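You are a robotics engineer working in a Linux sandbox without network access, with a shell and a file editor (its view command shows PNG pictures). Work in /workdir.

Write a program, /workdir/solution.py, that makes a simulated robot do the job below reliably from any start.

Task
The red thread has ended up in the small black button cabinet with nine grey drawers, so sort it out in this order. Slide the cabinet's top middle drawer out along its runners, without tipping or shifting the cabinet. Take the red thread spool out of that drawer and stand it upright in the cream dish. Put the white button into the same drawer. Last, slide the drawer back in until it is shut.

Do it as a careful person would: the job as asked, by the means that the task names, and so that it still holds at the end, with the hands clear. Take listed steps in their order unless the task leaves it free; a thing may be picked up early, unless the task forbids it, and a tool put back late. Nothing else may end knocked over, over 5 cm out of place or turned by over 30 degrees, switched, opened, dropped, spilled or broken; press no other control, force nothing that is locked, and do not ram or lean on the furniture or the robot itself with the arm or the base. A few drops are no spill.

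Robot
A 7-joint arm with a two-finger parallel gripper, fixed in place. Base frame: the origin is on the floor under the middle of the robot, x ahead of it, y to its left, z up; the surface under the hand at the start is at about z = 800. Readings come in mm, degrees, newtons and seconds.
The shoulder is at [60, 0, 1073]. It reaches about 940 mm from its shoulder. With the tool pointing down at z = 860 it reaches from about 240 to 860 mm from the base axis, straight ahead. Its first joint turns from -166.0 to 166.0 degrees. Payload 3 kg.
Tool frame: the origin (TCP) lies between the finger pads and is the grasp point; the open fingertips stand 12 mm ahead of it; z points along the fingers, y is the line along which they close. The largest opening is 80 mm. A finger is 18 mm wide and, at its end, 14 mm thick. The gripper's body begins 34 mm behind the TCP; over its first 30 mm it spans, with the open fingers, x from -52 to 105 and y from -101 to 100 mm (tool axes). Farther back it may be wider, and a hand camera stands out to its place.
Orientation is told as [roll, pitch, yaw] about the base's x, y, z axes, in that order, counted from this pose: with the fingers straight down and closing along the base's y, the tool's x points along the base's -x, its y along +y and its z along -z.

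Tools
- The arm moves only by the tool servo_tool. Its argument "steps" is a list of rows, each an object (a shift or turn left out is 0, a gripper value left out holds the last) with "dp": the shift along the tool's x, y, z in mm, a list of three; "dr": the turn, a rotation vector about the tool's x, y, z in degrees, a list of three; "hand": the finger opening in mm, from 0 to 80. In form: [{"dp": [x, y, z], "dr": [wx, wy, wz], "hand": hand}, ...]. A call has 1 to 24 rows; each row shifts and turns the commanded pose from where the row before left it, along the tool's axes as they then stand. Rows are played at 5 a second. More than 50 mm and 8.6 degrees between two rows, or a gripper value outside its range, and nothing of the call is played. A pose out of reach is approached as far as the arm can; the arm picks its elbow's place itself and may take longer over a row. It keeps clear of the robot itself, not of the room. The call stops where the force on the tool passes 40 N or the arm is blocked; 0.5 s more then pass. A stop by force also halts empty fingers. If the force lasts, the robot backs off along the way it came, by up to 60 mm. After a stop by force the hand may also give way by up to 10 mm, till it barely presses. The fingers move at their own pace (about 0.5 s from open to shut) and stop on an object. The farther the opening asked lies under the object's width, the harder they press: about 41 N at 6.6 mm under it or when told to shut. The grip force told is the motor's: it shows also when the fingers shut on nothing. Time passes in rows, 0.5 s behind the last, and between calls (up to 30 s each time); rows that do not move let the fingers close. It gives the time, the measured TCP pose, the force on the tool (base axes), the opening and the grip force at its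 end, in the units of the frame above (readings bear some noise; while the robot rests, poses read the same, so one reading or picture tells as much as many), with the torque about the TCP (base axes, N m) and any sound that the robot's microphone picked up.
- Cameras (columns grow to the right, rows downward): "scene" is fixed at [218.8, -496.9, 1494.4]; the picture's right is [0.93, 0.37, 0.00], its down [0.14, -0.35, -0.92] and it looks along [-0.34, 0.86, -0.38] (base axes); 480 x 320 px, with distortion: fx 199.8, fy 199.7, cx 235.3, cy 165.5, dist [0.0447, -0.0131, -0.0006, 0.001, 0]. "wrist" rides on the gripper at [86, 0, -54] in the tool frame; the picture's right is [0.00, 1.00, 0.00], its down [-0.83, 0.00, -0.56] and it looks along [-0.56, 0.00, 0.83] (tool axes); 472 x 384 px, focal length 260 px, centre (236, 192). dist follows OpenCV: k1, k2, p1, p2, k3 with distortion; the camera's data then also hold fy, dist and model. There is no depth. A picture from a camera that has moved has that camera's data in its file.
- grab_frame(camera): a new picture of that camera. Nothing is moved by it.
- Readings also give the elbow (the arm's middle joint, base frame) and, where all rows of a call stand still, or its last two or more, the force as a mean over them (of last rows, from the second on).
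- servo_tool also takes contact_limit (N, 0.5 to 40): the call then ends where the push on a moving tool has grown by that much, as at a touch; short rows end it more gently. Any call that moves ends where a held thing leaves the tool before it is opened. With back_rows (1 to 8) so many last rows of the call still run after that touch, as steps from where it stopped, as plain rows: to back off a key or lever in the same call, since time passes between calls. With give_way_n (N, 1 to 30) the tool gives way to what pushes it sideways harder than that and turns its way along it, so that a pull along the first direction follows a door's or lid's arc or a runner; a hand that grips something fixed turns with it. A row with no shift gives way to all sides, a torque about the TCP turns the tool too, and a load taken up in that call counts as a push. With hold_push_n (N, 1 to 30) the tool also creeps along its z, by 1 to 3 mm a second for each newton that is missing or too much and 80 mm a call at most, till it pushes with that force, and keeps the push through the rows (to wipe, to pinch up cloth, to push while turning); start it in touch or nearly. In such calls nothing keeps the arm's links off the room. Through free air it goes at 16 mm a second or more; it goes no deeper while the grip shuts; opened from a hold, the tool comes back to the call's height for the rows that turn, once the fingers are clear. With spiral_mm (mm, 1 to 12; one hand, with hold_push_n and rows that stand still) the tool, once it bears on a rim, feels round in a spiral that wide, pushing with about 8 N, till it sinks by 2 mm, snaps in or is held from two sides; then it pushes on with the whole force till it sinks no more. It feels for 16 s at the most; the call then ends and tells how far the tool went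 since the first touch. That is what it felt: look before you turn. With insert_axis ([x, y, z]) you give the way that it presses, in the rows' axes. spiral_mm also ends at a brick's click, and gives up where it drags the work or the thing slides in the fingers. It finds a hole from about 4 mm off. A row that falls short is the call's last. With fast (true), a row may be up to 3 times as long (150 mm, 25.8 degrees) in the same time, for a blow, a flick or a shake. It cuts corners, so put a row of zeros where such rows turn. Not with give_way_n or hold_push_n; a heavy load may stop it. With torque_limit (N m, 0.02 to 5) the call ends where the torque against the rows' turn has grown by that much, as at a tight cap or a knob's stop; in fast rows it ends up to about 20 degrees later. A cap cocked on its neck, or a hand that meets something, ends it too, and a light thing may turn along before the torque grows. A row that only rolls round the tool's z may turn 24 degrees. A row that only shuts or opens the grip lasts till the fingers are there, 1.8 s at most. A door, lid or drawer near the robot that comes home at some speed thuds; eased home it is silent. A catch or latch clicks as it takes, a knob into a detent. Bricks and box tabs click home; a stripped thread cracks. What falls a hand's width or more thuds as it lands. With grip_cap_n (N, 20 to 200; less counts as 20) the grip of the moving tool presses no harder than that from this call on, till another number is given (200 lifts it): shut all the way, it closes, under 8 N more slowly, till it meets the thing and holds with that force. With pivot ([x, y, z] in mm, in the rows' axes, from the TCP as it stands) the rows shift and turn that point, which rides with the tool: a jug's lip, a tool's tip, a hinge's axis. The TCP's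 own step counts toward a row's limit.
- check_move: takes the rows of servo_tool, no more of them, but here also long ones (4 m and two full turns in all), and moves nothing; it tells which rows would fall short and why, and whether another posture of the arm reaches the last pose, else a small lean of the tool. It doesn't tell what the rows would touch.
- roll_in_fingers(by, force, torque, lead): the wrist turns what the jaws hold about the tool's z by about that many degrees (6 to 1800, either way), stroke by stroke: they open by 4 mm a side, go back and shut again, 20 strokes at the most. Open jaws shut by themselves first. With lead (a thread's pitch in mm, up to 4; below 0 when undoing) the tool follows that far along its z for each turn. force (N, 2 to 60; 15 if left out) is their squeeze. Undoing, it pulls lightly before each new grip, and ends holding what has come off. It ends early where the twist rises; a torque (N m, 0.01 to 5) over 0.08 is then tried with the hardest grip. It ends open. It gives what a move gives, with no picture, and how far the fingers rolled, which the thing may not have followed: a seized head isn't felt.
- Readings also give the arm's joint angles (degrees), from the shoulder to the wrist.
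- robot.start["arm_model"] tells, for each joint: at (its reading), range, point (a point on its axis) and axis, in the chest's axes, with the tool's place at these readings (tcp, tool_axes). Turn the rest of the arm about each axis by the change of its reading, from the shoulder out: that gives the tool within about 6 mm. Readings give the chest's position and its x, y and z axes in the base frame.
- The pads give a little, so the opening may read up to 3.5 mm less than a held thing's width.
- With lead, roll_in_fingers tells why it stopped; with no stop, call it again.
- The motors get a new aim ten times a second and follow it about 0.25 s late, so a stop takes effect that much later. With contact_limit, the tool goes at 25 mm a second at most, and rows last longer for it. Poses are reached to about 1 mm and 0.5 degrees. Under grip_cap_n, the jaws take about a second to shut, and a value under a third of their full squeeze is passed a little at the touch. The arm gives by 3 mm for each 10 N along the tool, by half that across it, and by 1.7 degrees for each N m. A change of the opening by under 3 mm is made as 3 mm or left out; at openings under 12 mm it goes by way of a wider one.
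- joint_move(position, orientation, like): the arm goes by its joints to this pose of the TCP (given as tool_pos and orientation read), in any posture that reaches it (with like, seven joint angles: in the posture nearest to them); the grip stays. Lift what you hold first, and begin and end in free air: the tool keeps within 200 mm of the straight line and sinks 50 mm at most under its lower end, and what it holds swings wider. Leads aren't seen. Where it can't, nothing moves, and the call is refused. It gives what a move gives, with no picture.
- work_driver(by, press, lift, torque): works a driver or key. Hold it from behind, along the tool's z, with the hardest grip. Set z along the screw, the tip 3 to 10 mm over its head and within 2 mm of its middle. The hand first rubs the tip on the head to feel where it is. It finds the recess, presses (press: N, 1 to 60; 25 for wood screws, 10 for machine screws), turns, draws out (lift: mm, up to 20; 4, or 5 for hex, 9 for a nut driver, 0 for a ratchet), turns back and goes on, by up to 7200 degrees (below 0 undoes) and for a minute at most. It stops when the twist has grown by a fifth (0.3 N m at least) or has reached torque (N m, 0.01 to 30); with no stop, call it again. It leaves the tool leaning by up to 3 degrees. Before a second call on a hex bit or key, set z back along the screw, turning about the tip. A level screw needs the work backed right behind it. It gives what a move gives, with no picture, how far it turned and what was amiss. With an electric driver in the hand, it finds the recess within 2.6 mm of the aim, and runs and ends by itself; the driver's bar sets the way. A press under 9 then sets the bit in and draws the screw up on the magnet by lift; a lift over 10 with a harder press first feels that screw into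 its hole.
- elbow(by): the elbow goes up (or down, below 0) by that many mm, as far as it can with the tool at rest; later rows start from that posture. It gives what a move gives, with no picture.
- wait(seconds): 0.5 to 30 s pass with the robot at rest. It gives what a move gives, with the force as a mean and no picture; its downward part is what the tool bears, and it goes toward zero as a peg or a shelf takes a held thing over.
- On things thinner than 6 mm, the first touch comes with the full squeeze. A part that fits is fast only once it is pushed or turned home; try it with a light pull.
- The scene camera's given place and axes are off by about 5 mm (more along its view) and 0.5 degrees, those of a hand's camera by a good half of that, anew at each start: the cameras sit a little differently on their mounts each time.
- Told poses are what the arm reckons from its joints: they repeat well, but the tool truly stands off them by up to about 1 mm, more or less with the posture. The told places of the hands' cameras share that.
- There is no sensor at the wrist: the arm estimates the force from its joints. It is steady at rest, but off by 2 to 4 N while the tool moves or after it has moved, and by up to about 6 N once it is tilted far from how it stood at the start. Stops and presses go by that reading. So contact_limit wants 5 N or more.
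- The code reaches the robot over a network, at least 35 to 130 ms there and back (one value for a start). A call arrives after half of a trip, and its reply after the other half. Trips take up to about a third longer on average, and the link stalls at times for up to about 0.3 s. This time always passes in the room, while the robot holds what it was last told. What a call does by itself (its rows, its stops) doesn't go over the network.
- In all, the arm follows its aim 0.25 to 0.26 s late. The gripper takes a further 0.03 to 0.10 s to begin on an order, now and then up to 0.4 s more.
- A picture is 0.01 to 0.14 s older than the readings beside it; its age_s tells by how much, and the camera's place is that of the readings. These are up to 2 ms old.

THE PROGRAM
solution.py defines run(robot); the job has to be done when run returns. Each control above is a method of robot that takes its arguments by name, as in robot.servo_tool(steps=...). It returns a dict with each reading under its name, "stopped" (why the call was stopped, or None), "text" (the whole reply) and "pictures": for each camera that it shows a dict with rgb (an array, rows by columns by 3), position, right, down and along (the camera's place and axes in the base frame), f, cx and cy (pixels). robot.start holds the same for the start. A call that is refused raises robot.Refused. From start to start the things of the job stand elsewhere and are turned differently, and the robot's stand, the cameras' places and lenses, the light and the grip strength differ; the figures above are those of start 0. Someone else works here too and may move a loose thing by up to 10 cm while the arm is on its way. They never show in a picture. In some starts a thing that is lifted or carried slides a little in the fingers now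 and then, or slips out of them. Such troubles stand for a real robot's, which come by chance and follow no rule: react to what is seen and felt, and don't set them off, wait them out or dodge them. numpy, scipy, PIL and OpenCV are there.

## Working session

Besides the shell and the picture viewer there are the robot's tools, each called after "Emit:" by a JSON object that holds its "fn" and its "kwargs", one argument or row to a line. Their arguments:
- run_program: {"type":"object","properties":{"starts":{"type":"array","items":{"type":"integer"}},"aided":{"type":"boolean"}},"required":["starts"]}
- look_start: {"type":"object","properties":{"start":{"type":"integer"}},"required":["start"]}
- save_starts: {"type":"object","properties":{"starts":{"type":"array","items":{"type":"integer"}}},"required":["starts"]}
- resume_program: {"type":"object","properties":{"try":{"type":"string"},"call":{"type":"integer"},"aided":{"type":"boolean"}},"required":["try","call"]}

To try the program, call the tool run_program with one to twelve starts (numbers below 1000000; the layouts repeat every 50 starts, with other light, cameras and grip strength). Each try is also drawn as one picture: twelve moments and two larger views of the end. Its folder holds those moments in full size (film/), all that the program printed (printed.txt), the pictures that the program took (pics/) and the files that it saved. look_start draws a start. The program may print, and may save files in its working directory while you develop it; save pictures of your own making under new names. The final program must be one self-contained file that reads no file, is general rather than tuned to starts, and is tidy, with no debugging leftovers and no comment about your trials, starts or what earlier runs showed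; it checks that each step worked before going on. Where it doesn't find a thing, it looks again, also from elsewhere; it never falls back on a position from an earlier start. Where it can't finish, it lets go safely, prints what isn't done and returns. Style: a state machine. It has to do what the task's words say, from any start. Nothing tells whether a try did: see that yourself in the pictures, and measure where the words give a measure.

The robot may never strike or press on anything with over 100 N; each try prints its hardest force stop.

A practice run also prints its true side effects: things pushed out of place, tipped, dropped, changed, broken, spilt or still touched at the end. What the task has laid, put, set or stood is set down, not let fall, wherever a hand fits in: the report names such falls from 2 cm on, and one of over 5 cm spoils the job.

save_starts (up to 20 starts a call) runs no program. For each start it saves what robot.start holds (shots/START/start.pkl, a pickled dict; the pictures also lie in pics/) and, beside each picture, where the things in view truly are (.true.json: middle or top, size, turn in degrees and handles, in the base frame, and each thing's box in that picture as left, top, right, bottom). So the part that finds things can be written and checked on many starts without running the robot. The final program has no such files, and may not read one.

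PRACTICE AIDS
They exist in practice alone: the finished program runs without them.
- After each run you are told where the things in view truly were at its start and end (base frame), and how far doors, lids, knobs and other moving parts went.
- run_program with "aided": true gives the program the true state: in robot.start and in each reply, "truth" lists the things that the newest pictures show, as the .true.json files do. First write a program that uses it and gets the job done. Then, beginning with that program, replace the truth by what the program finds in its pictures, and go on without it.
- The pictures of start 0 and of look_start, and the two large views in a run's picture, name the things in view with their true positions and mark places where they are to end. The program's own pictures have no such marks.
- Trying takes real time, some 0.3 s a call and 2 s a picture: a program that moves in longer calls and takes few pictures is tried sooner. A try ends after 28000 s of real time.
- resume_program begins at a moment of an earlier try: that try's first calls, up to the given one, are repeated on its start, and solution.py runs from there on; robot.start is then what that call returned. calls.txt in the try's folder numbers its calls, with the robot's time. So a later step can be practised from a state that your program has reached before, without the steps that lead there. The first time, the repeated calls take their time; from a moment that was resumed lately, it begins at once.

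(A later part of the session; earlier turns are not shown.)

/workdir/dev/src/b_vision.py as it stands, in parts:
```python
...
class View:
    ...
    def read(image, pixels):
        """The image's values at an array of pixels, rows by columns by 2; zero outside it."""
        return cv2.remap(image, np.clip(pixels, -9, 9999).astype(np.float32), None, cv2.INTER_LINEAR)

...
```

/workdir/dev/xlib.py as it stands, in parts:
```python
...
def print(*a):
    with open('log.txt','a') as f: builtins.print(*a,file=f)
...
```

```bash
cd /workdir; cat dev/src/b_vision.py; grep -n "def measure_drawer" -A40 dev/src/c_things.py
```

```text
# ---------------------------------------------------------------- vision

class View:
    """One picture of the hand camera, whose told place is corrected by the mount's error."""

    def __init__(self, picture, tcp, tool, opening, mount):
        self.rgb = picture["rgb"].astype(np.float32)
        self.grey = cv2.GaussianBlur(self.rgb.mean(2), (0, 0), 0.6)
        self.pale = cv2.GaussianBlur(self.rgb.min(2), (0, 0), 0.6)
        self.axes = np.array([picture["right"], picture["down"], picture["along"]], float)
        self.position = np.asarray(picture["position"], float) + tool @ mount
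        self.focal = picture["f"]
        self.centre = vec(picture["cx"], picture["cy"]) - 0.5
        self.tcp, self.tool, self.opening = tcp, tool, opening
        self.free = np.ones(self.grey.shape, np.uint8)
        for side in (-1, 1):
            pad = grid((-10, 10), side * (opening / 2 + vec(-1, 16)), (-6, 13))
            shank = np.vstack([grid((-11, 11), side * (opening / 2 + vec(7, 17)), (-4,)),
                               grid((-12, 12), side * (opening / 2 + vec(10, 31)), (-21, -32))])
            self.hide(tcp + pad @ tool.T)
            self.hide(tcp + shank @ tool.T)

    def hide(self, corners):
        pixels = np.clip(self.project(corners), -5000, 5000)
        cv2.fillConvexPoly(self.free, cv2.convexHull(pixels.round().astype(np.int32)), 0)

    def without(self, *things):
        """The same view, less the parts that these convex things (arrays of corners) cover."""
        other = copy.copy(self)
        other.free = self.free.copy()
        for corners in things:
            other.hide(corners)
        return other

    def project(self, points):
        seen = (points - self.position) @ self.axes.T
        return self.focal * seen[..., :2] / np.maximum(seen[..., 2:], 1e-3) + self.centre

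    def ray(self, pixels):
        flat = (np.asarray(pixels, float) - self.centre) / self.focal
        return flat @ self.axes[:2] + self.axes[2]

    def at_height(self, pixels, z):
        ray = self.ray(pixels)
        return self.position + ray * (z - self.position[2]) / np.minimum(ray[..., 2:], -1e-6)

    @staticmethod
    def read(image, pixels):
        """The image's values at an array of pixels, rows by columns by 2; zero outside it."""
        return cv2.remap(image, np.clip(pixels, -9, 9999).astype(np.float32), None, cv2.INTER_LINEAR)

    def shows(self, points):
        return self.read(self.free, self.project(points)) > 0


def line_edge(start, end, bright, count=6):
    """Edge samples along a line: each has a point, a tangent and the direction of the brighter side."""
    share = (np.arange(count)[:, None] + 1.0) / (count + 1)
    start, end = np.asarray(start, float), np.asarray(end, float)
    return np.stack(np.broadcast_arrays(start + share * (end - start), unit(end - start), bright), 1)


def disc_edge(radius, count=48):
    """Edge samples round a bright level disc."""
    angle = np.arange(count) * 2 * np.pi / count
    out = np.stack([np.cos(angle), np.sin(angle), 0 * angle], 1)
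    return np.stack([radius * out, np.cross(EZ, out), -out], 1)


def placed(edges, origin, axes=np.eye(3)):
    edges = edges @ axes.T
    edges[:, 0] += origin
    return edges


def edge_profiles(view, edges, reach):
    """For each sample: its pixel, its normal, the steps along that and the relative rise of brightness there."""
    pixel = view.project(edges[:, 0])
    tangent = unit(view.project(edges[:, 0] + 0.1 * edges[:, 1]) - pixel)
    normal = tangent[:, ::-1] * (1, -1)
    normal *= np.sign(np.sum(normal * (view.project(edges[:, 0] + 0.1 * edges[:, 2]) - pixel), 1))[:, None]
    steps = np.arange(-reach - 1, reach + 1.1, 0.5)
    across = pixel[:, None] + steps[:, None] * normal[:, None]
    profile = sum(view.read(view.grey, across + k * tangent[:, None]) for k in (-1, 0, 1)) / 3
    rise = (profile[:, 4:] - profile[:, :-4]) / (profile.mean(1, keepdims=True) + 12)
    return pixel, normal, steps[2:-2], rise


def fit_edges(view, model, guess, spread, reaches=(6, 3, 2), weakest=0.1, masked=True):
    """Fits model(values) to the picture's edges. Gives the values, the share that agree and how many do."""
    guess, spread = np.asarray(guess, float), np.asarray(spread, float)
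    values = guess
    for reach in reaches:
        edges = model(values)
        pixel, normal, steps, rise = edge_profiles(view, edges, reach)
        best = np.argmax(rise * (1 - 0.4 * (steps / reach) ** 2), 1)
        weight = np.maximum(rise, 0) ** 2 * (np.abs(steps - steps[best, None]) < 1.3) + 1e-12
        found = pixel + normal * ((weight @ steps) / weight.sum(1))[:, None]
        seen = np.all((pixel > reach + 1) & (pixel < vec(*view.grey.shape[::-1]) - reach - 2), 1)
        if masked:
            seen &= view.shows(edges[None, :, 0])[0]
        strong = seen & (rise[np.arange(len(best)), best] > weakest)
        if strong.sum() < 6:
            return guess, 0.0, 0

        def misses(trial):
            return np.sum(normal * (view.project(model(trial)[:, 0]) - found), 1)[strong]

        def cost(trial):
            miss = misses(trial) / (reach / 4)
            return np.concatenate([np.sign(miss) * np.sqrt(np.log1p(miss ** 2)), (trial - guess) / spread])

        values = least_squares(cost, values, x_scale=spread, max_nfev=20).x
    agree = int(np.sum(np.abs(misses(values)) < 1.2))
    return values, agree / seen.sum(), agree


def find_mount_error(view):
    """How far the camera sits from its told place, in tool axes, by the line where pad meets finger."""
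    edges, pads, metal = [], [], []
    for side in (-1, 1):
        mirror, out = vec(1, side, 1), view.opening / 2 * EY
        tip, heel, back = (vec((9.5, 8.9, 8.8), (9.5, 9.0, -5.2), (-11, 8.6, -5.2)) + out) * mirror
        edges += [line_edge(tip, heel, side * EY, 10), line_edge(heel, back, side * EY, 10)]
        pads.append((grid((9.5,), (3, 5.5, 8), (-4, 1, 6)) + out) * mirror)
        beside = np.vstack([grid((9.5,), (10.2,), (-4, 1, 6)), grid((-6, 0, 6), (10.2,), (-5.2,))])
        metal.append((beside + out) * mirror)
    edges = np.vstack(edges)
    shifts = np.arange(-8, 8.1, 0.5)
    errors = grid(shifts, shifts, np.arange(-12, 13, 2)) @ view.axes @ view.tool

    def tones(points):
        return np.log(view.read(view.grey, view.project(view.tcp + (points - errors[:, None]) @ view.tool.T)) + 8)

    contrast = np.minimum(*[tones(light).min(1) - tones(dark).max(1) for light, dark in zip(metal, pads)])
    guess = errors[np.argmax(np.minimum(contrast, 0.5) - np.sum((errors / 40) ** 2, 1))]
    error, share, _ = fit_edges(view, lambda e: placed(edges, view.tcp - view.tool @ e, view.tool),
                                guess, (4, 4, 4), (5, 3, 2), masked=False)
    return error if share > 0.85 else None


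def front_edges(column, row):
    corners = [vec(column + a * FRONT_HALF_WIDTH, FRONT_SET_BACK, row + b * FRONT_HALF_HEIGHT)
               for a, b in ((-1, -1), (1, -1), (1, 1), (-1, 1), (-1, -1))]
    return np.vstack([line_edge(a, b, inward) for a, b, inward in zip(corners, corners[1:], (EZ, -EX, -EZ, EX))])


OTHER_FRONTS = np.vstack([front_edges(c, r) for c in COLUMNS for r in ROWS if (c, r) != (COLUMNS[1], ROWS[2])])


def fit_cabinet(view, cabinet, drawer, spread, reaches):
    """The cabinet's place by the outlines of the eight drawers that stay shut, and the share that agree."""
    view = view.without(cabinet.corners(drawer_box(drawer)))
    place, share, count = fit_edges(view, lambda p: placed(OTHER_FRONTS, p[:3], turn("z", p[3])),
                                    cabinet.place, spread, reaches, weakest=0.2)
    return Cabinet(*place), share if count >= 40 else 0.0


def search_cabinet(view):
    """Looks for the pattern of nine light fronts on upright planes all round the camera."""
    cell = 5.0
    across, heights = np.arange(-CABINET_HALF, CABINET_HALF + 1, cell), np.arange(0, CABINET_HEIGHT + 1, cell)
    inside_x = np.clip((FRONT_HALF_WIDTH - np.abs(across[:, None] - COLUMNS).min(1)) / cell, 0, 1)
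    inside_z = np.clip((FRONT_HALF_HEIGHT - np.abs(heights[:, None] - ROWS).min(1)) / cell, 0, 1)
    pattern = cv2.GaussianBlur(np.outer(inside_z, inside_x).astype(np.float32), (0, 0), 0.8)
    tone = np.log(view.grey + 15)
    sideways = np.arange(-650, 651, cell)
    looking = np.degrees(np.arctan2(view.axes[2, 1], view.axes[2, 0]))
    hits = []
    for yaw in looking - 90 + np.arange(-70, 71, 7):
        axes = turn("z", yaw)
        plane = sideways[:, None] * axes[:, 0] + heights[:, None, None] * EZ
        for distance in np.arange(100, 720, 8):
            origin = vec(*view.position[:2], SURFACE_GUESS) + distance * axes[:, 1]
            flat = view.read(tone, view.project(origin + plane))
            flat = np.where(flat > 2, flat, tone.mean()).astype(np.float32)
            match = cv2.matchTemplate(flat, pattern, cv2.TM_CCOEFF)[0] / (pattern.size * pattern.std())
            match = np.minimum(cv2.matchTemplate(flat, pattern, cv2.TM_CCOEFF_NORMED)[0], 4 * match)
            best = int(np.argmax(match))
            hits.append((match[best], Cabinet(*(origin + (sideways[best] + CABINET_HALF) * axes[:, 0]), yaw)))
    hits.sort(key=lambda hit: -hit[0])
    for drawer in (0, DRAWER_TRAVEL):
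        fits = [fit_cabinet(view, cabinet, drawer, (20, 20, 5, 8), (5, 4, 3, 2)) for _, cabinet in hits[:5]]
        cabinet, share = max(fits, key=lambda fit: fit[1])
        if share > 0.7:
            return cabinet, drawer
    return None


1:def measure_drawer(view, cabinet):
2-    """How far the top middle drawer is out, or None: by its front when nearly shut, else by its rim."""
3-    def fitted(edges, guess):
4-        (out,), _, count = fit_edges(view, lambda v: placed(edges, cabinet.world(-v[0] * EY), cabinet.axes),
5-                                     [guess], [10], (4, 2), weakest=0.08)
6-        return out, count / len(edges)
7-
8-    out, share = fitted(front_edges(COLUMNS[1], ROWS[2]), 0.0)
9-    if share > 0.72:
10-        return max(out, 0.0)
11-    inner, wall = FRONT_HALF_WIDTH - DRAWER_WALL, DRAWER_WALL
12-    rim = line_edge((-inner, wall, DRAWER_RIM), (inner, wall, DRAWER_RIM), -EY, 12)
13-
14-    def rating(out):
15-        sides = [line_edge((s * inner, wall, DRAWER_RIM), (s * inner, min(out, 45), DRAWER_RIM), s * EX)
16-                 for s in (-1, 1)]
17-        edges = placed(np.vstack([rim] + sides), cabinet.world(-out * EY), cabinet.axes)
18-        rise = edge_profiles(view, edges, 1.5)[3].max(1)
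19-        return rise[:12].clip(0.01, 0.6).prod() ** (1 / 12) * (0.08 + np.median(rise[12:]).clip(0, 0.2))
20-
21-    guess = max(np.arange(4.5, DRAWER_TRAVEL + 3, 1.5), key=rating)
22-    out, share = fitted(rim, guess)
23-    return out if share > 0.7 and rating(guess) > 0.02 else None
24-
25-
26-def level_map(centre, reach, cell, axes=np.eye(3)):
27-    steps = np.arange(-reach, reach + cell / 2, cell)
28-    return centre + grid(steps, steps, (0,)).reshape(len(steps), len(steps), 3) @ axes.T
29-
30-
31-def find_disc(view, around, reach, radius, band, faintest):
32-    """The middle of the best pale disc of that radius, level with and near the given point, or None."""
33-    points = level_map(around, reach + radius + band, band / 2)
34-    tone = np.where(view.shows(points), np.log(view.read(view.pale, view.project(points)) + 10), np.nan)
35-    contrasts = []
36-    for way in disc_edge(2 / band, 16)[:, 0, :2]:
37-        inside, outside = (np.roll(tone, np.round(-(radius + d) * way).astype(int), (0, 1)) for d in (-band, band))
38-        contrasts.append(np.clip(inside - outside, -0.5, 0.9))
39-    contrasts = np.sort(np.nan_to_num(contrasts, nan=0.1), 0)
40-    rating = np.where(np.linalg.norm(points - around, axis=2) <= reach, contrasts[1:12].mean(0), -1)
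41-
```

Emit:
{"fn": "run_program", "kwargs": {
  "starts": [146,148],
  "aided": true
}}

```text
start 146: the program ran to its end; ended at 141 s after 105 calls; force stops 0; side effects: none; picture: runs/026_start146/film.png
truly, at the start (base frame, mm): top centre drawer of the button cabinet middle [230.0, 668.0, 987.0], slid to 0.0 (shut 0.0, open 115.0); button dish top [184.0, 367.0, 806.0], turned -62.0 degrees; button middle [211.0, 462.0, 802.0], turned -174.0 degrees
truly, at the end (base frame, mm): top centre drawer of the button cabinet middle [231.0, 674.0, 987.0], slid to 0.1 (shut 0.0, open 115.0); thread spool middle [184.0, 370.0, 828.0], turned -108.0 degrees; button dish top [184.0, 367.0, 806.0], turned -62.0 degrees; top right drawer of the button cabinet middle [329.0, 674.0, 987.0], slid to 0.0 (shut 0.0, open 115.0); top left drawer of the button cabinet middle [132.0, 674.0, 987.0], slid to 0.0 (shut 0.0, open 115.0); button dish middle [184.0, 367.0, 813.0], turned -62.0 degrees; middle centre drawer of the button cabinet middle [231.0, 674.0, 908.0], slid to 0.0 (shut 0.0, open 115.0); button cabinet middle [231.0, 681.0, 920.0], turned -90.0 degrees; middle right drawer of the button cabinet middle [329.0, 674.0, 908.0], slid to 0.0 (shut 0.0, open 115.0); middle left drawer of the button cabinet middle [132.0, 674.0, 908.0], slid to 0.0 (shut 0.0, open 115.0); bottom centre drawer of the button cabinet middle [231.0, 674.0, 830.0], slid to 0.0 (shut 0.0, open 115.0); button middle [450.0, 370.0, 802.0], turned -90.0 degrees; bottom right drawer of the button cabinet middle [329.0, 674.0, 830.0], slid to 0.0 (shut 0.0, open 115.0); bottom left drawer of the button cabinet middle [132.0, 674.0, 830.0], slid to 0.0 (shut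 0.0, open 115.0)
truly, parts that move: top centre drawer of the button cabinet slides from 0 (shut) to 115 (open) mm: 0 at the start, 0 to 111.6 on the way, 0.1 at the end; top right drawer of the button cabinet slides from 0 (shut) to 115 (open) mm: 0 at the start, 0 to 0 on the way, 0 at the end; top left drawer of the button cabinet slides from 0 (shut) to 115 (open) mm: 0 at the start, 0 to 0 on the way, 0 at the end; middle centre drawer of the button cabinet slides from 0 (shut) to 115 (open) mm: 0 at the start, 0 to 0 on the way, 0 at the end; middle right drawer of the button cabinet slides from 0 (shut) to 115 (open) mm: 0 at the start, 0 to 0 on the way, 0 at the end; middle left drawer of the button cabinet slides from 0 (shut) to 115 (open) mm: 0 at the start, 0 to 0 on the way, 0 at the end; bottom centre drawer of the button cabinet slides from 0 (shut) to 115 (open) mm: 0 at the start, 0 to 0 on the way, 0 at the end; bottom right drawer of the button cabinet slides from 0 (shut) to 115 (open) mm: 0 at the start, 0 to 0 on the way, 0 at the end
Done: the spool stands in the dish, the white button is in the drawer, and the drawer is shut.

start 148: the program ran to its end; ended at 121 s after 84 calls; force stops 0; side effects: none; picture: runs/026_start148/film.png
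truly, at the start (base frame, mm): top centre drawer of the button cabinet middle [230.0, 768.0, 987.0], slid to 0.0 (shut 0.0, open 115.0); button dish top [324.0, 524.0, 806.0], turned 80.0 degrees
truly, at the end (base frame, mm): top centre drawer of the button cabinet middle [230.0, 769.0, 987.0], slid to 0.0 (shut 0.0, open 115.0); thread spool middle [323.0, 524.0, 828.0], turned -176.0 degrees; button dish top [324.0, 524.0, 806.0], turned 80.0 degrees; top right drawer of the button cabinet middle [328.0, 769.0, 987.0], slid to 0.0 (shut 0.0, open 115.0); top left drawer of the button cabinet middle [131.0, 769.0, 987.0], slid to 0.0 (shut 0.0, open 115.0); middle centre drawer of the button cabinet middle [230.0, 769.0, 908.0], slid to 0.0 (shut 0.0, open 115.0); button dish middle [324.0, 524.0, 813.0], turned 80.0 degrees; button cabinet middle [230.0, 776.0, 920.0], turned -90.0 degrees; middle right drawer of the button cabinet middle [328.0, 769.0, 908.0], slid to 0.0 (shut 0.0, open 115.0); middle left drawer of the button cabinet middle [131.0, 769.0, 908.0], slid to 0.0 (shut 0.0, open 115.0); bottom centre drawer of the button cabinet middle [230.0, 769.0, 830.0], slid to 0.0 (shut 0.0, open 115.0); button middle [450.0, 470.0, 802.0], turned -90.0 degrees; bottom right drawer of the button cabinet middle [328.0, 769.0, 830.0], slid to 0.0 (shut 0.0, open 115.0); bottom left drawer of the button cabinet middle [131.0, 769.0, 830.0], slid to 0.0 (shut 0.0, open 115.0)
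truly, parts that move: top centre drawer of the button cabinet slides from 0 (shut) to 115 (open) mm: 0 at the start, 0 to 111.2 on the way, 0 at the end; top left drawer of the button cabinet slides from 0 (shut) to 115 (open) mm: 0 at the start, 0 to 0 on the way, 0 at the end; top right drawer of the button cabinet slides from 0 (shut) to 115 (open) mm: 0 at the start, 0 to 0 on the way, 0 at the end; middle centre drawer of the button cabinet slides from 0 (shut) to 115 (open) mm: 0 at the start, 0 to 0 on the way, 0 at the end; middle left drawer of the button cabinet slides from 0 (shut) to 115 (open) mm: 0 at the start, 0 to 0 on the way, 0 at the end; middle right drawer of the button cabinet slides from 0 (shut) to 115 (open) mm: 0 at the start, 0 to 0 on the way, 0 at the end; bottom centre drawer of the button cabinet slides from 0 (shut) to 115 (open) mm: 0 at the start, 0 to 0 on the way, 0 at the end; bottom left drawer of the button cabinet slides from 0 (shut) to 115 (open) mm: 0 at the start, 0 to 0 on the way, 0 at the end
Done: the spool stands in the dish, the white button is in the drawer, and the drawer is shut.
```

```bash
cd /workdir; grep -v "SEEN" runs/026_start146/log.txt | sed -e 's/ q \[.*\] / /' | cut -c1-150 | sed -n 36,140p
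```

```text
  #30 servo 38.4 [231.0, 564.9, 1027.5] [0, -35, 90] F [-2.6, -4.3, 2.0] op 67.9 
  #31 servo 40.0 [231.0, 580.4, 1004.3] [0, -35, 90] F [-2.9, -4.8, 1.3] op 67.9 
  #32 servo 41.5 [231.2, 580.4, 1004.3] [0, -35, 90] F [-1.8, -5.8, 1.4] op 55.0 
  #33 servo 42.2 [231.2, 580.3, 1004.2] [0, -35, 90] F [-3.1, -6.0, 7.7] op 55.0 
  #34 servo 43.8 [231.3, 537.9, 1004.2] [0, -35, 91] F [-1.4, -0.9, 7.6] op 55.0 
  #35 servo 45.2 [231.3, 537.9, 1004.2] [0, -35, 91] F [-2.2, -2.8, 0.8] op 67.9 
  #36 servo 46.5 [231.3, 502.5, 1048.8] [0, -35, 90] F [-3.4, -1.7, 0.2] op 67.9 
  #37 picture d=42.3 button[299, 399, 802] cab[230, 675, 920]y-90.0t0 dish[184, 367, 813]
STATE spread_drawer
  #38 servo 49.6 [230.7, 575.8, 1075.6] [0, 0, 0] F [0.2, -1.9, -0.3] op 0.0 
  #39 servo 51.8 [230.9, 576.0, 1037.5] [0, 0, 0] F [1.2, -1.1, 1.3] op 0.0 
  #40 servo 56.5 [231.3, 542.4, 1037.0] [0, 0, 0] F [-1.2, 1.2, 0.4] op 76.1 
  #41 servo 57.5 [231.4, 542.4, 1037.0] [0, 0, 0] F [-0.8, -1.2, 0.5] op 68.2 
  #42 servo 58.7 [231.4, 542.3, 1097.2] [0, 0, 0] F [-0.3, -1.1, -1.8] op 68.2 
STATE survey
  #43 servo 61.6 [231.9, 411.8, 1151.3] [0, 8, 90] F [-0.8, 0.1, -0.9] op 68.2 
  #44 servo 62.6 [231.9, 412.0, 1151.4] [0, 8, 90] F [-0.5, 0.3, -0.9] op 79.9 
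  #45 picture d=111.6 spool[230, 552, 988]t0 button[299, 399, 802] dish[184, 367, 813] cab[230, 678, 920]y-90.0t0 button[450, 370, 802]
STATE take_spool
  #46 servo 64.3 [228.9, 556.7, 1064.8] [0, 0, 90] F [-0.5, -1.2, 0.4] op 36.5 
  #47 picture d=111.6 spool[230, 552, 988]t0 button[299, 399, 802] button[230, 591, 968] cab[230, 678, 920]y-90.0t0 dish[184, 367, 813]
  #48 servo 65.3 [229.7, 553.2, 1039.8] [0, 0, 90] F [0.0, -0.2, 0.7] op 36.5 
  #49 servo 66.7 [229.8, 553.6, 1018.6] [0, 0, 90] F [-1.2, -2.5, 0.6] op 36.5 
  #50 servo 67.6 [229.9, 553.5, 1018.7] [0, 0, 90] F [-1.3, -2.6, 0.5] op 31.4 
  #51 servo 69.2 [229.8, 553.7, 999.0] [0, 0, 90] F [-0.7, -1.0, 1.2] op 31.4 
  #52 servo 70.1 [229.8, 553.6, 998.9] [0, 0, 90] F [-0.8, -1.2, 1.3] op 16.8 
  #53 servo 72.1 [229.6, 553.5, 1089.1] [0, 0, 90] F [1.5, -1.9, -1.2] op 16.8 
STATE stand_spool
  #54 servo 73.7 [183.9, 370.1, 1129.0] [0, 0, 70] F [-1.3, -1.0, -0.3] op 16.8 
  #55 servo 75.5 [183.7, 371.3, 899.1] [0, 0, 70] F [-0.8, -2.2, 1.0] op 16.8 
  #56 picture d=111.6 spool[183, 370, 890]t0 button[299, 399, 802] dish[184, 367, 813] cab[230, 678, 920]y-90.0t0 HELD thread spool [1.5, 0.3, 9.1] 0
  #57 servo 76.3 [183.7, 371.5, 871.7] [0, 0, 70] F [-0.1, -0.9, -0.2] op 16.8 
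  #58 servo 77.9 [184.5, 371.1, 846.8] [0, 0, 70] F [1.1, -2.2, 1.9] op 16.8 
  #59 servo 78.8 [184.3, 370.9, 842.7] [0, 0, 70] F [0.6, -3.3, 1.0] op 16.8 
  #60 servo 81.5 [184.3, 371.4, 837.4] [0, 0, 70] F [-0.6, -2.8, 1.2] op 16.8 stopped in row 10: the force on the tool changed by as much as was asked
  #61 servo 82.8 [184.3, 371.5, 837.4] [0, 0, 70] F [-0.8, -2.7, 1.6] op 16.8 stopped in row 4: the force on the tool changed by as much as was asked;
  #62 servo 83.8 [184.3, 371.4, 837.4] [0, 0, 70] F [-0.5, -2.7, 1.0] op 39.8 
  #63 servo 85.0 [184.1, 371.7, 897.8] [0, 0, 70] F [-0.7, -2.2, -2.0] op 39.8 
STATE survey
  #64 servo 86.9 [231.0, 414.8, 1150.3] [0, 8, 90] F [0.3, -1.3, -2.2] op 39.8 
  #65 servo 87.8 [231.0, 414.8, 1150.1] [0, 8, 90] F [0.1, -1.2, -2.0] op 79.7 
  #66 picture d=111.6 spool[184, 370, 828]t0 button[299, 399, 802] button[230, 591, 968] dish[184, 367, 813] cab[230, 678, 920]y-90.0t0 button[450, 37
STATE pick_button
  #67 servo 90.1 [300.1, 344.2, 873.4] [0, 0, 60] F [0.1, -1.1, -0.8] op 34.3 
  #68 servo 91.0 [300.9, 404.3, 872.7] [0, 0, 60] F [-0.8, -2.8, -0.1] op 34.3 
  #69 picture d=111.6 spool[184, 370, 828]t0 button[299, 399, 802] dish[184, 367, 813] button[450, 370, 802] cab[230, 678, 920]y-90.0t0
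  #70 servo 91.9 [300.2, 400.1, 846.3] [0, 0, 60] F [0.1, -1.8, 1.3] op 34.3 
  #71 servo 93.4 [301.1, 400.1, 820.8] [0, 0, 60] F [-0.6, -1.8, 1.8] op 34.3 
  #72 servo 94.4 [300.7, 400.0, 817.2] [0, 0, 60] F [-0.4, -1.6, 2.4] op 34.3 
  #73 servo 97.0 [300.9, 400.0, 812.6] [0, 0, 60] F [-1.1, -1.4, 1.7] op 34.1 stopped in row 10: the force on the tool changed by as much as was asked
  #74 servo 98.3 [300.9, 400.0, 812.6] [0, 0, 60] F [-1.2, -1.7, 1.8] op 34.1 stopped in row 4: the force on the tool changed by as much as was asked;
  #75 servo 99.1 [300.9, 400.0, 812.7] [0, 0, 60] F [-0.7, -1.5, 1.1] op 34.3 
  #76 servo 100.0 [300.9, 400.0, 812.7] [0, 0, 60] F [-0.6, -1.4, 1.3] op 20.2 
  #77 servo 100.8 [300.7, 399.8, 818.8] [0, 0, 60] F [-0.5, -1.9, -2.5] op 20.2 
  #78 servo 102.0 [300.3, 399.7, 874.4] [0, 0, 60] F [-0.9, -1.4, -0.9] op 20.2 
STATE put_button
  #79 servo 103.0 [300.5, 340.1, 873.6] [0, 0, 60] F [-0.4, -1.7, -1.6] op 20.2 
  #80 servo 104.7 [298.5, 339.1, 1131.1] [0, 0, 60] F [-0.9, -1.7, -0.8] op 20.2 
  #81 servo 106.3 [228.9, 534.7, 1076.2] [0, 0, 90] F [-0.1, -3.9, 0.1] op 20.2 
  #82 servo 107.2 [229.3, 534.1, 1025.3] [0, 0, 90] F [-0.6, -2.2, 0.9] op 20.2 
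  #83 servo 108.6 [229.6, 534.3, 1004.1] [0, 0, 90] F [-1.7, -1.8, 1.4] op 20.2 
  #84 servo 110.4 [229.4, 534.6, 998.6] [0, 0, 90] F [-1.7, -2.1, 0.8] op 20.2 stopped in row 4: the force on the tool changed by as much as was asked
  #85 servo 111.9 [230.3, 534.3, 998.9] [0, 0, 90] F [-1.6, -1.3, 0.8] op 20.2 stopped in row 4: the force on the tool changed by as much as was asked
  #86 servo 112.9 [229.8, 533.6, 999.0] [0, 0, 90] F [-1.4, -0.6, 0.5] op 27.4 
  #87 servo 114.2 [229.7, 534.5, 1059.0] [0, 0, 90] F [0.1, -2.4, -1.0] op 27.4 
STATE survey
  #88 servo 115.6 [229.7, 418.8, 1151.3] [0, 8, 90] F [0.1, -1.2, -1.1] op 27.4 
  #89 servo 117.0 [229.3, 418.8, 1150.9] [0, 8, 90] F [-0.6, -1.9, -0.2] op 79.9 
  #90 picture d=111.5 spool[184, 370, 828]t0 button[228, 530, 968] button[230, 591, 968] dish[184, 367, 813] cab[230, 678, 920]y-90.0t0 button[450, 37
  #91 servo 118.7 [230.1, 558.7, 1109.4] [0, 0, 90] F [0.3, -2.9, 0.1] op 79.9 
  #92 picture d=111.5 button[228, 530, 968] button[230, 591, 968] cab[230, 678, 920]y-90.0t0 dish[184, 367, 813]
STATE shut_drawer
  #93 servo 120.6 [230.7, 437.2, 1052.8] [0, -35, 90] F [-3.1, -4.0, 2.7] op 67.9 
  #94 picture d=111.5 button[228, 530, 968] dish[184, 367, 813] cab[230, 678, 920]y-90.0t0
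  #95 servo 121.5 [231.8, 454.6, 1028.7] [0, -35, 90] F [-2.4, -4.3, 2.5] op 67.9 
  #96 servo 123.1 [231.8, 471.0, 1005.0] [0, -35, 90] F [-1.1, -3.1, 3.4] op 67.9 
  #97 servo 124.6 [231.9, 471.0, 1005.0] [0, -35, 90] F [-1.2, -3.1, 3.3] op 55.0 
  #98 servo 125.3 [231.9, 471.0, 1005.0] [0, -35, 90] F [-1.3, -3.3, 6.0] op 55.0 
  #99 servo 130.7 [231.7, 578.9, 1005.1] [0, -35, 90] F [-4.8, -8.0, 12.4] op 55.0 
  #100 servo 135.3 [231.8, 585.3, 1004.6] [0, -35, 91] F [-3.7, -10.5, 11.0] op 55.0 
  #101 servo 137.1 [231.8, 585.2, 1004.6] [0, -35, 91] F [-3.0, -4.6, 1.9] op 67.9 
  #102 servo 138.2 [231.5, 552.0, 1049.4] [0, -35, 90] F [-2.5, -2.5, -0.1] op 67.9 
STATE survey
  #103 servo 140.1 [231.9, 416.7, 1153.5] [0, 8, 90] F [0.7, -2.4, -1.0] op 67.9 
  #104 servo 140.9 [232.0, 416.6, 1153.5] [0, 8, 90] F [0.4, -2.3, -0.7] op 79.9 
  #105 picture d=0.1 spool[184, 370, 828]t0 button[228, 644, 968] dish[184, 367, 813] cab[231, 681, 920]y-90.0t0 button[450, 370, 802]
```

```bash
cd /workdir; python3 - <<'E'
import glob,re,numpy as np
out=[]
for f in sorted(glob.glob('runs/0[12]*_start*/log.txt')):
    if int(f[5:8])<14: continue
    t=open(f).read()
    c=re.findall(r'cab\[([-\d.]+), ([-\d.]+), ([-\d.]+)\]y([-\d.]+)t([\d.]+)',t)
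    if len(c)<3: continue
    c=np.array(c,float)
    d=np.linalg.norm(c[:,:2]-c[0,:2],axis=1)
    out.append((round(d.max(),1),round(d[-1],1),np.abs(c[:,3]-c[0,3]).max(),c[:,4].max(),f[5:-8]))
out.sort(reverse=True)
print(len(out)); 
for o in out[:14]: print(o)
print(np.percentile([o[0] for o in out],[50,75,90,95]))
E
ls runs | sed 's/_.*//' | sort | uniq -c | tail -14
```

```text
36
(np.float64(45.2), np.float64(45.2), np.float64(17.0), np.float64(0.0), '022_start40')
(np.float64(6.1), np.float64(6.1), np.float64(0.0), np.float64(0.0), '026_start146')
(np.float64(5.4), np.float64(5.4), np.float64(0.0), np.float64(0.0), '015_start14')
(np.float64(5.0), np.float64(5.0), np.float64(0.0), np.float64(0.0), '014_start20')
(np.float64(4.1), np.float64(4.1), np.float64(0.0), np.float64(0.0), '020_start26')
(np.float64(3.6), np.float64(3.6), np.float64(0.0), np.float64(0.0), '014_start14')
(np.float64(3.2), np.float64(3.2), np.float64(0.0), np.float64(0.0), '024_start47')
(np.float64(3.2), np.float64(3.2), np.float64(0.0), np.float64(0.0), '015_start15')
(np.float64(3.2), np.float64(3.2), np.float64(0.0), np.float64(0.0), '014_start17')
(np.float64(2.8), np.float64(2.8), np.float64(1.0), np.float64(0.0), '023_start38')
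(np.float64(2.2), np.float64(2.2), np.float64(1.0), np.float64(0.0), '024_start38')
(np.float64(2.2), np.float64(2.2), np.float64(1.0), np.float64(0.0), '020_start28')
(np.float64(2.2), np.float64(2.2), np.float64(1.0), np.float64(0.0), '014_start19')
(np.float64(2.2), np.float64(2.2), np.float64(0.0), np.float64(0.0), '014_start15')
[1.7   2.9   4.55  5.575]
      6 013
      8 014
      2 015
      1 016
      1 017
      1 018
      1 019
      8 020
      4 021
      4 022
      3 023
      3 024
     12 025
      2 026
```

```bash
cd /workdir; for s in 134 147 148; do echo == $s; grep -B14 -A8 thud runs/025_start$s/log.txt | sed -e 's/ q \[[^]]*\] / /' | cut -c1-130 | grep -v picture; done; grep -n "cab\[" runs/022_start40/log.txt | sed -e 's/spool.*cab/cab/' | cut -c1-90 | awk 'NR%2==0' | head -30
```

```text
== 134
  #90 servo 141.8 [231.5, 406.2, 1150.2] [0, 8, 90] F [1.9, 0.0, -0.2] op 27.4 
  #91 servo 143.1 [231.5, 406.6, 1150.2] [0, 8, 90] F [0.4, 2.3, 0.0] op 79.9 
  #93 servo 144.8 [230.7, 548.0, 1110.4] [0, 0, 90] F [0.4, 1.7, -0.1] op 79.9 
  SEEN cab [230.9, 593.1, 800.2, 0.0] d 108.88 dish [264.3, 491.0, 806.3] [33.3, -102.1, 6.1] button None None spool [266.1, 479.1
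STATE shut_drawer
  #95 servo 146.5 [231.4, 433.1, 1051.9] [0, -35, 90] F [1.5, 0.3, -0.5] op 68.0 
  #97 servo 147.4 [231.6, 452.2, 1025.6] [0, -35, 90] F [0.6, 1.4, -1.0] op 68.0 
  #98 servo 149.1 [231.3, 468.0, 1002.6] [0, -35, 90] F [1.4, 0.5, -1.1] op 68.0 
  #99 servo 150.6 [231.3, 468.0, 1002.5] [0, -35, 90] F [1.4, 0.4, -1.2] op 54.7 
  #100 servo 151.3 [231.3, 468.0, 1002.5] [0, -35, 90] F [0.6, -0.4, 3.9] op 54.7 
  #101 servo 156.5 [230.9, 571.3, 1002.3] [0, -36, 90] F [0.2, -2.2, 7.9] op 54.7 
  #102 servo 161.0 [231.1, 577.7, 1002.3] [0, -36, 90] F [0.7, -4.0, 8.4] op 54.7  heard: thud
  #103 servo 162.2 [231.2, 577.6, 1002.3] [0, -36, 90] F [1.8, 0.2, -0.3] op 68.0 
  #104 servo 163.3 [230.9, 544.4, 1045.7] [0, -35, 90] F [1.9, -0.5, -0.2] op 68.0 
STATE survey
  #105 servo 165.3 [231.6, 408.4, 1150.2] [0, 8, 90] F [1.0, 0.8, 0.0] op 68.0 
  #106 servo 166.3 [231.2, 408.4, 1150.1] [0, 8, 90] F [1.1, 2.2, 1.0] op 79.9 
  SEEN cab [232.0, 592.4, 800.0, 0.3] d 0.0 dish [264.1, 491.1, 806.5] [31.5, -101.5, 6.5] button None None spool [266.0, 479.1, 8
== 147
  #84 servo 111.1 [230.8, 462.8, 1149.8] [0, 8, 91] F [1.0, 1.6, 0.3] op 27.3 
  #85 servo 112.3 [230.7, 463.1, 1150.0] [0, 8, 91] F [0.0, 0.5, 0.6] op 80.0 
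  #87 servo 113.9 [229.1, 603.7, 1110.6] [0, 0, 91] F [-0.6, -0.1, 0.9] op 80.0 
  SEEN cab [230.5, 647.2, 799.5, 0.8] d 111.15 dish [260.0, 469.9, 807.0] [27.1, -177.7, 7.5] button None None spool [259.8, 470.2
STATE shut_drawer
  #89 servo 116.4 [231.8, 486.8, 1050.8] [0, -35, 91] F [-1.0, -1.6, -0.7] op 67.9 
  #91 servo 118.1 [232.7, 504.7, 1026.4] [0, -35, 91] F [-2.5, 0.0, -0.7] op 67.9 
  #92 servo 119.8 [232.4, 521.1, 1003.6] [0, -35, 91] F [-1.6, -2.0, -0.7] op 67.9 
  #93 servo 121.3 [232.5, 521.2, 1003.5] [0, -35, 91] F [-0.5, -2.6, -0.1] op 54.9 
  #94 servo 122.1 [232.5, 521.2, 1003.5] [0, -35, 91] F [-1.1, -2.4, 2.4] op 54.9 
  #95 servo 127.5 [231.4, 624.7, 1003.0] [0, -36, 91] F [1.7, -3.3, 5.5] op 54.9 
  #96 servo 132.2 [230.8, 632.3, 1002.6] [0, -35, 91] F [-1.0, -4.3, 5.1] op 54.9  heard: thud
  #97 servo 133.6 [230.7, 632.2, 1002.5] [0, -35, 91] F [-1.6, -1.4, -0.7] op 67.9 
  #98 servo 135.0 [231.0, 598.4, 1047.6] [0, -35, 91] F [-1.0, -0.9, -2.2] op 67.9 
STATE survey
  #99 servo 136.9 [233.6, 462.2, 1151.9] [0, 8, 91] F [-0.9, 2.3, 1.0] op 67.9 
  #100 servo 137.7 [233.8, 462.3, 1151.9] [0, 8, 91] F [-1.0, 1.6, 1.3] op 79.7 
  SEEN cab [229.2, 649.0, 800.6, 0.7] d 0.0 dish [260.0, 469.7, 807.1] [28.4, -179.7, 6.5] button None None spool [259.8, 470.1, 8
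== 148
  #67 servo 91.5 [229.5, 513.4, 1149.9] [0, 8, 90] F [0.2, -0.1, 2.6] op 27.2 
  #68 servo 92.6 [229.6, 513.4, 1150.0] [0, 8, 90] F [0.7, 1.1, 0.5] op 80.0 
  #70 servo 94.2 [227.0, 652.5, 1109.6] [0, 0, 90] F [-1.2, 0.5, 2.5] op 80.0 
  SEEN cab [228.0, 697.6, 800.8, 0.1] d 111.73 dish [322.3, 523.9, 806.6] [94.0, -174.0, 5.8] button None None spool [322.1, 524.5
STATE shut_drawer
  #72 servo 96.0 [229.8, 534.2, 1052.0] [0, -35, 90] F [-0.1, 2.8, 3.9] op 68.0 
  #74 servo 97.0 [229.2, 553.2, 1025.9] [0, -35, 90] F [-1.0, 1.0, 2.3] op 68.0 
  #75 servo 98.6 [228.8, 569.0, 1002.0] [0, -35, 90] F [0.1, 1.8, 4.3] op 68.0 
  #76 servo 100.1 [228.9, 568.8, 1002.8] [0, -35, 90] F [-0.3, 1.6, 2.8] op 54.8 
  #77 servo 100.8 [228.9, 568.8, 1002.8] [0, -35, 90] F [-1.3, 1.6, 6.0] op 54.8 
  #78 servo 106.1 [228.7, 675.3, 1002.3] [0, -36, 91] F [-1.3, -4.2, 12.2] op 54.4 
  #79 servo 110.7 [228.9, 681.3, 1002.0] [0, -36, 91] F [-0.5, -5.7, 11.4] op 54.4  heard: thud
  #80 servo 112.1 [228.8, 682.0, 1001.9] [0, -36, 91] F [0.0, -0.7, 2.4] op 67.6 
  #81 servo 113.2 [228.7, 648.0, 1044.6] [0, -35, 90] F [0.3, 1.7, 1.5] op 67.6 
STATE survey
  #82 servo 115.7 [229.1, 512.6, 1148.3] [0, 8, 90] F [-0.7, -0.3, 1.7] op 67.6 
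  #83 servo 117.4 [229.1, 512.1, 1148.8] [0, 8, 91] F [-1.0, 0.1, 1.4] op 79.6 
  SEEN cab [227.9, 697.2, 800.5, 0.0] d 0.27 dish [322.4, 523.7, 807.0] [94.5, -173.5, 6.5] button None None spool [322.0, 524.3, 
7:  #5 picture d=0.0 cab[230, 725, 920]y-90.0t0 button[450, 420, 802]
19:  #15 picture d=41.8 cab[231, 725, 920]y-90.0t0 dish[281, 468, 813]
32:  #24 picture d=108.6 cab[231, 724, 920]y-90.0t0 dish[281, 468, 813]
54:  #42 picture d=92.7 cab[185, 729, 920]y-107.0t0 button[450, 420, 802]
65:  #48 picture d=92.7 cab[185, 729, 920]y-107.0t0
77:  #56 picture d=92.7 cab[185, 729, 920]y-107.0t0
89:  #64 picture d=92.7 cab[185, 729, 920]y-107.0t0
101:  #72 picture d=92.7 cab[185, 729, 920]y-107.0t0
```

```bash
cd /workdir; sed -n 30,56p runs/022_start40/log.txt | sed -e 's/ q \[[^]]*\] / /' | cut -c1-200; ls runs | grep start40; for d in runs/02[34]_start*; do echo $d $(tail -1 $d/printed.txt | cut -c1-80); done
```

```text
STATE take_spool
  #23 servo 34.6 [233.9, 599.9, 1066.2] [0, 0, 90] F [0.2, -0.5, -0.5] op 36.3 
  #24 picture d=108.6 spool[231, 601, 988]t0 button[231, 641, 968] cab[231, 724, 920]y-90.0t0 dish[281, 468, 813]
  #25 servo 35.5 [231.8, 601.3, 1040.5] [0, 0, 90] F [0.0, -1.3, 0.1] op 36.3 
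  #26 servo 37.0 [232.0, 601.8, 1019.6] [0, 0, 90] F [-1.3, 0.2, 2.1] op 36.3 
  #27 servo 37.9 [231.9, 601.8, 1019.6] [0, 0, 90] F [-1.4, 0.3, 2.1] op 31.4 
  #28 servo 39.5 [231.7, 601.8, 999.9] [0, 0, 90] F [-0.5, -0.3, 1.5] op 31.4 
  #29 servo 40.5 [231.7, 601.8, 999.7] [0, 0, 90] F [-0.5, -0.3, 1.5] op 16.6 
  #30 servo 42.4 [232.5, 601.0, 1090.2] [0, 0, 90] F [-0.8, 0.8, -2.2] op 16.6 
STATE stand_spool
  #31 servo 46.2 [284.4, 395.5, 1130.0] [0, 0, -30] F [-0.4, 0.0, -1.0] op 16.6 
  #32 servo 48.2 [285.3, 396.6, 899.3] [0, 0, -30] F [-0.3, -0.9, 0.6] op 16.6 
  #33 servo 49.1 [284.6, 456.3, 899.2] [0, 0, -30] F [-1.5, -0.6, -1.1] op 16.6 
  #34 picture d=108.6 spool[283, 457, 890]t1 button[169, 384, 802] dish[281, 468, 813] cab[231, 724, 920]y-90.0t0 HELD thread spool [1.7, -0.2, 9.2] 1
SABOTAGE
  #35 servo 50.0 [284.6, 456.4, 894.3] [0, 0, -30] F [0.2, 1.2, -0.2] op 16.6 
  #36 servo 51.8 [285.8, 455.8, 862.2] [1, -36, -30] F [0.1, 1.0, 0.3] op 16.6 
  #37 servo 52.8 [285.2, 456.4, 862.1] [0, -36, -30] F [0.4, 1.1, 0.7] op 43.7 
  #38 servo 54.0 [260.8, 469.3, 901.5] [0, -36, -30] F [3.5, -3.2, -4.2] op 43.7 
  #39 servo 55.1 [259.9, 469.4, 902.2] [0, -36, -30] F [3.4, -2.6, -3.4] op 0.0 
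TROUBLE stand_spool Trouble('sabotage')
STATE survey
  #40 servo 59.0 [234.2, 458.2, 1151.2] [0, 8, 90] F [-1.0, 0.4, -3.1] op 79.9 
  #41 joint 62.1 [234.0, 457.5, 1150.4] [0, 8, 90] F [0.5, -0.7, -0.5] op 79.9 
  #42 picture d=92.7 spool[260, 467, 821]t90 button[169, 384, 802] button[168, 671, 968] dish[281, 468, 813] cab[185, 729, 920]y-107.0t0 button[450, 420, 802]
  SEEN cab [232.6, 642.5, 800.5, 0.3] d 107.71 dish [282.7, 465.2, 806.9] [49.1, -177.5, 6.3] button [170.4, 381.2, 802.4] [-63.6, -260.9, 1.8] spool None baskets [[[185.0, -172.0, -22.0], [372.0, 100
STATE find_cabinet
022_start40
runs/023_start38 Done: the spool stands in the dish, the white button is in the drawer, and the d
runs/023_start42 Done: the spool stands in the dish, the white button is in the drawer, and the d
runs/023_start44 Done: the spool stands in the dish, the white button is in the drawer, and the d
runs/024_start38 Done: the spool stands in the dish, the white button is in the drawer, and the d
runs/024_start46 Done: the spool stands in the dish, the white button is in the drawer, and the d
runs/024_start47 Done: the spool stands in the dish, the white button is in the drawer, and the d
```

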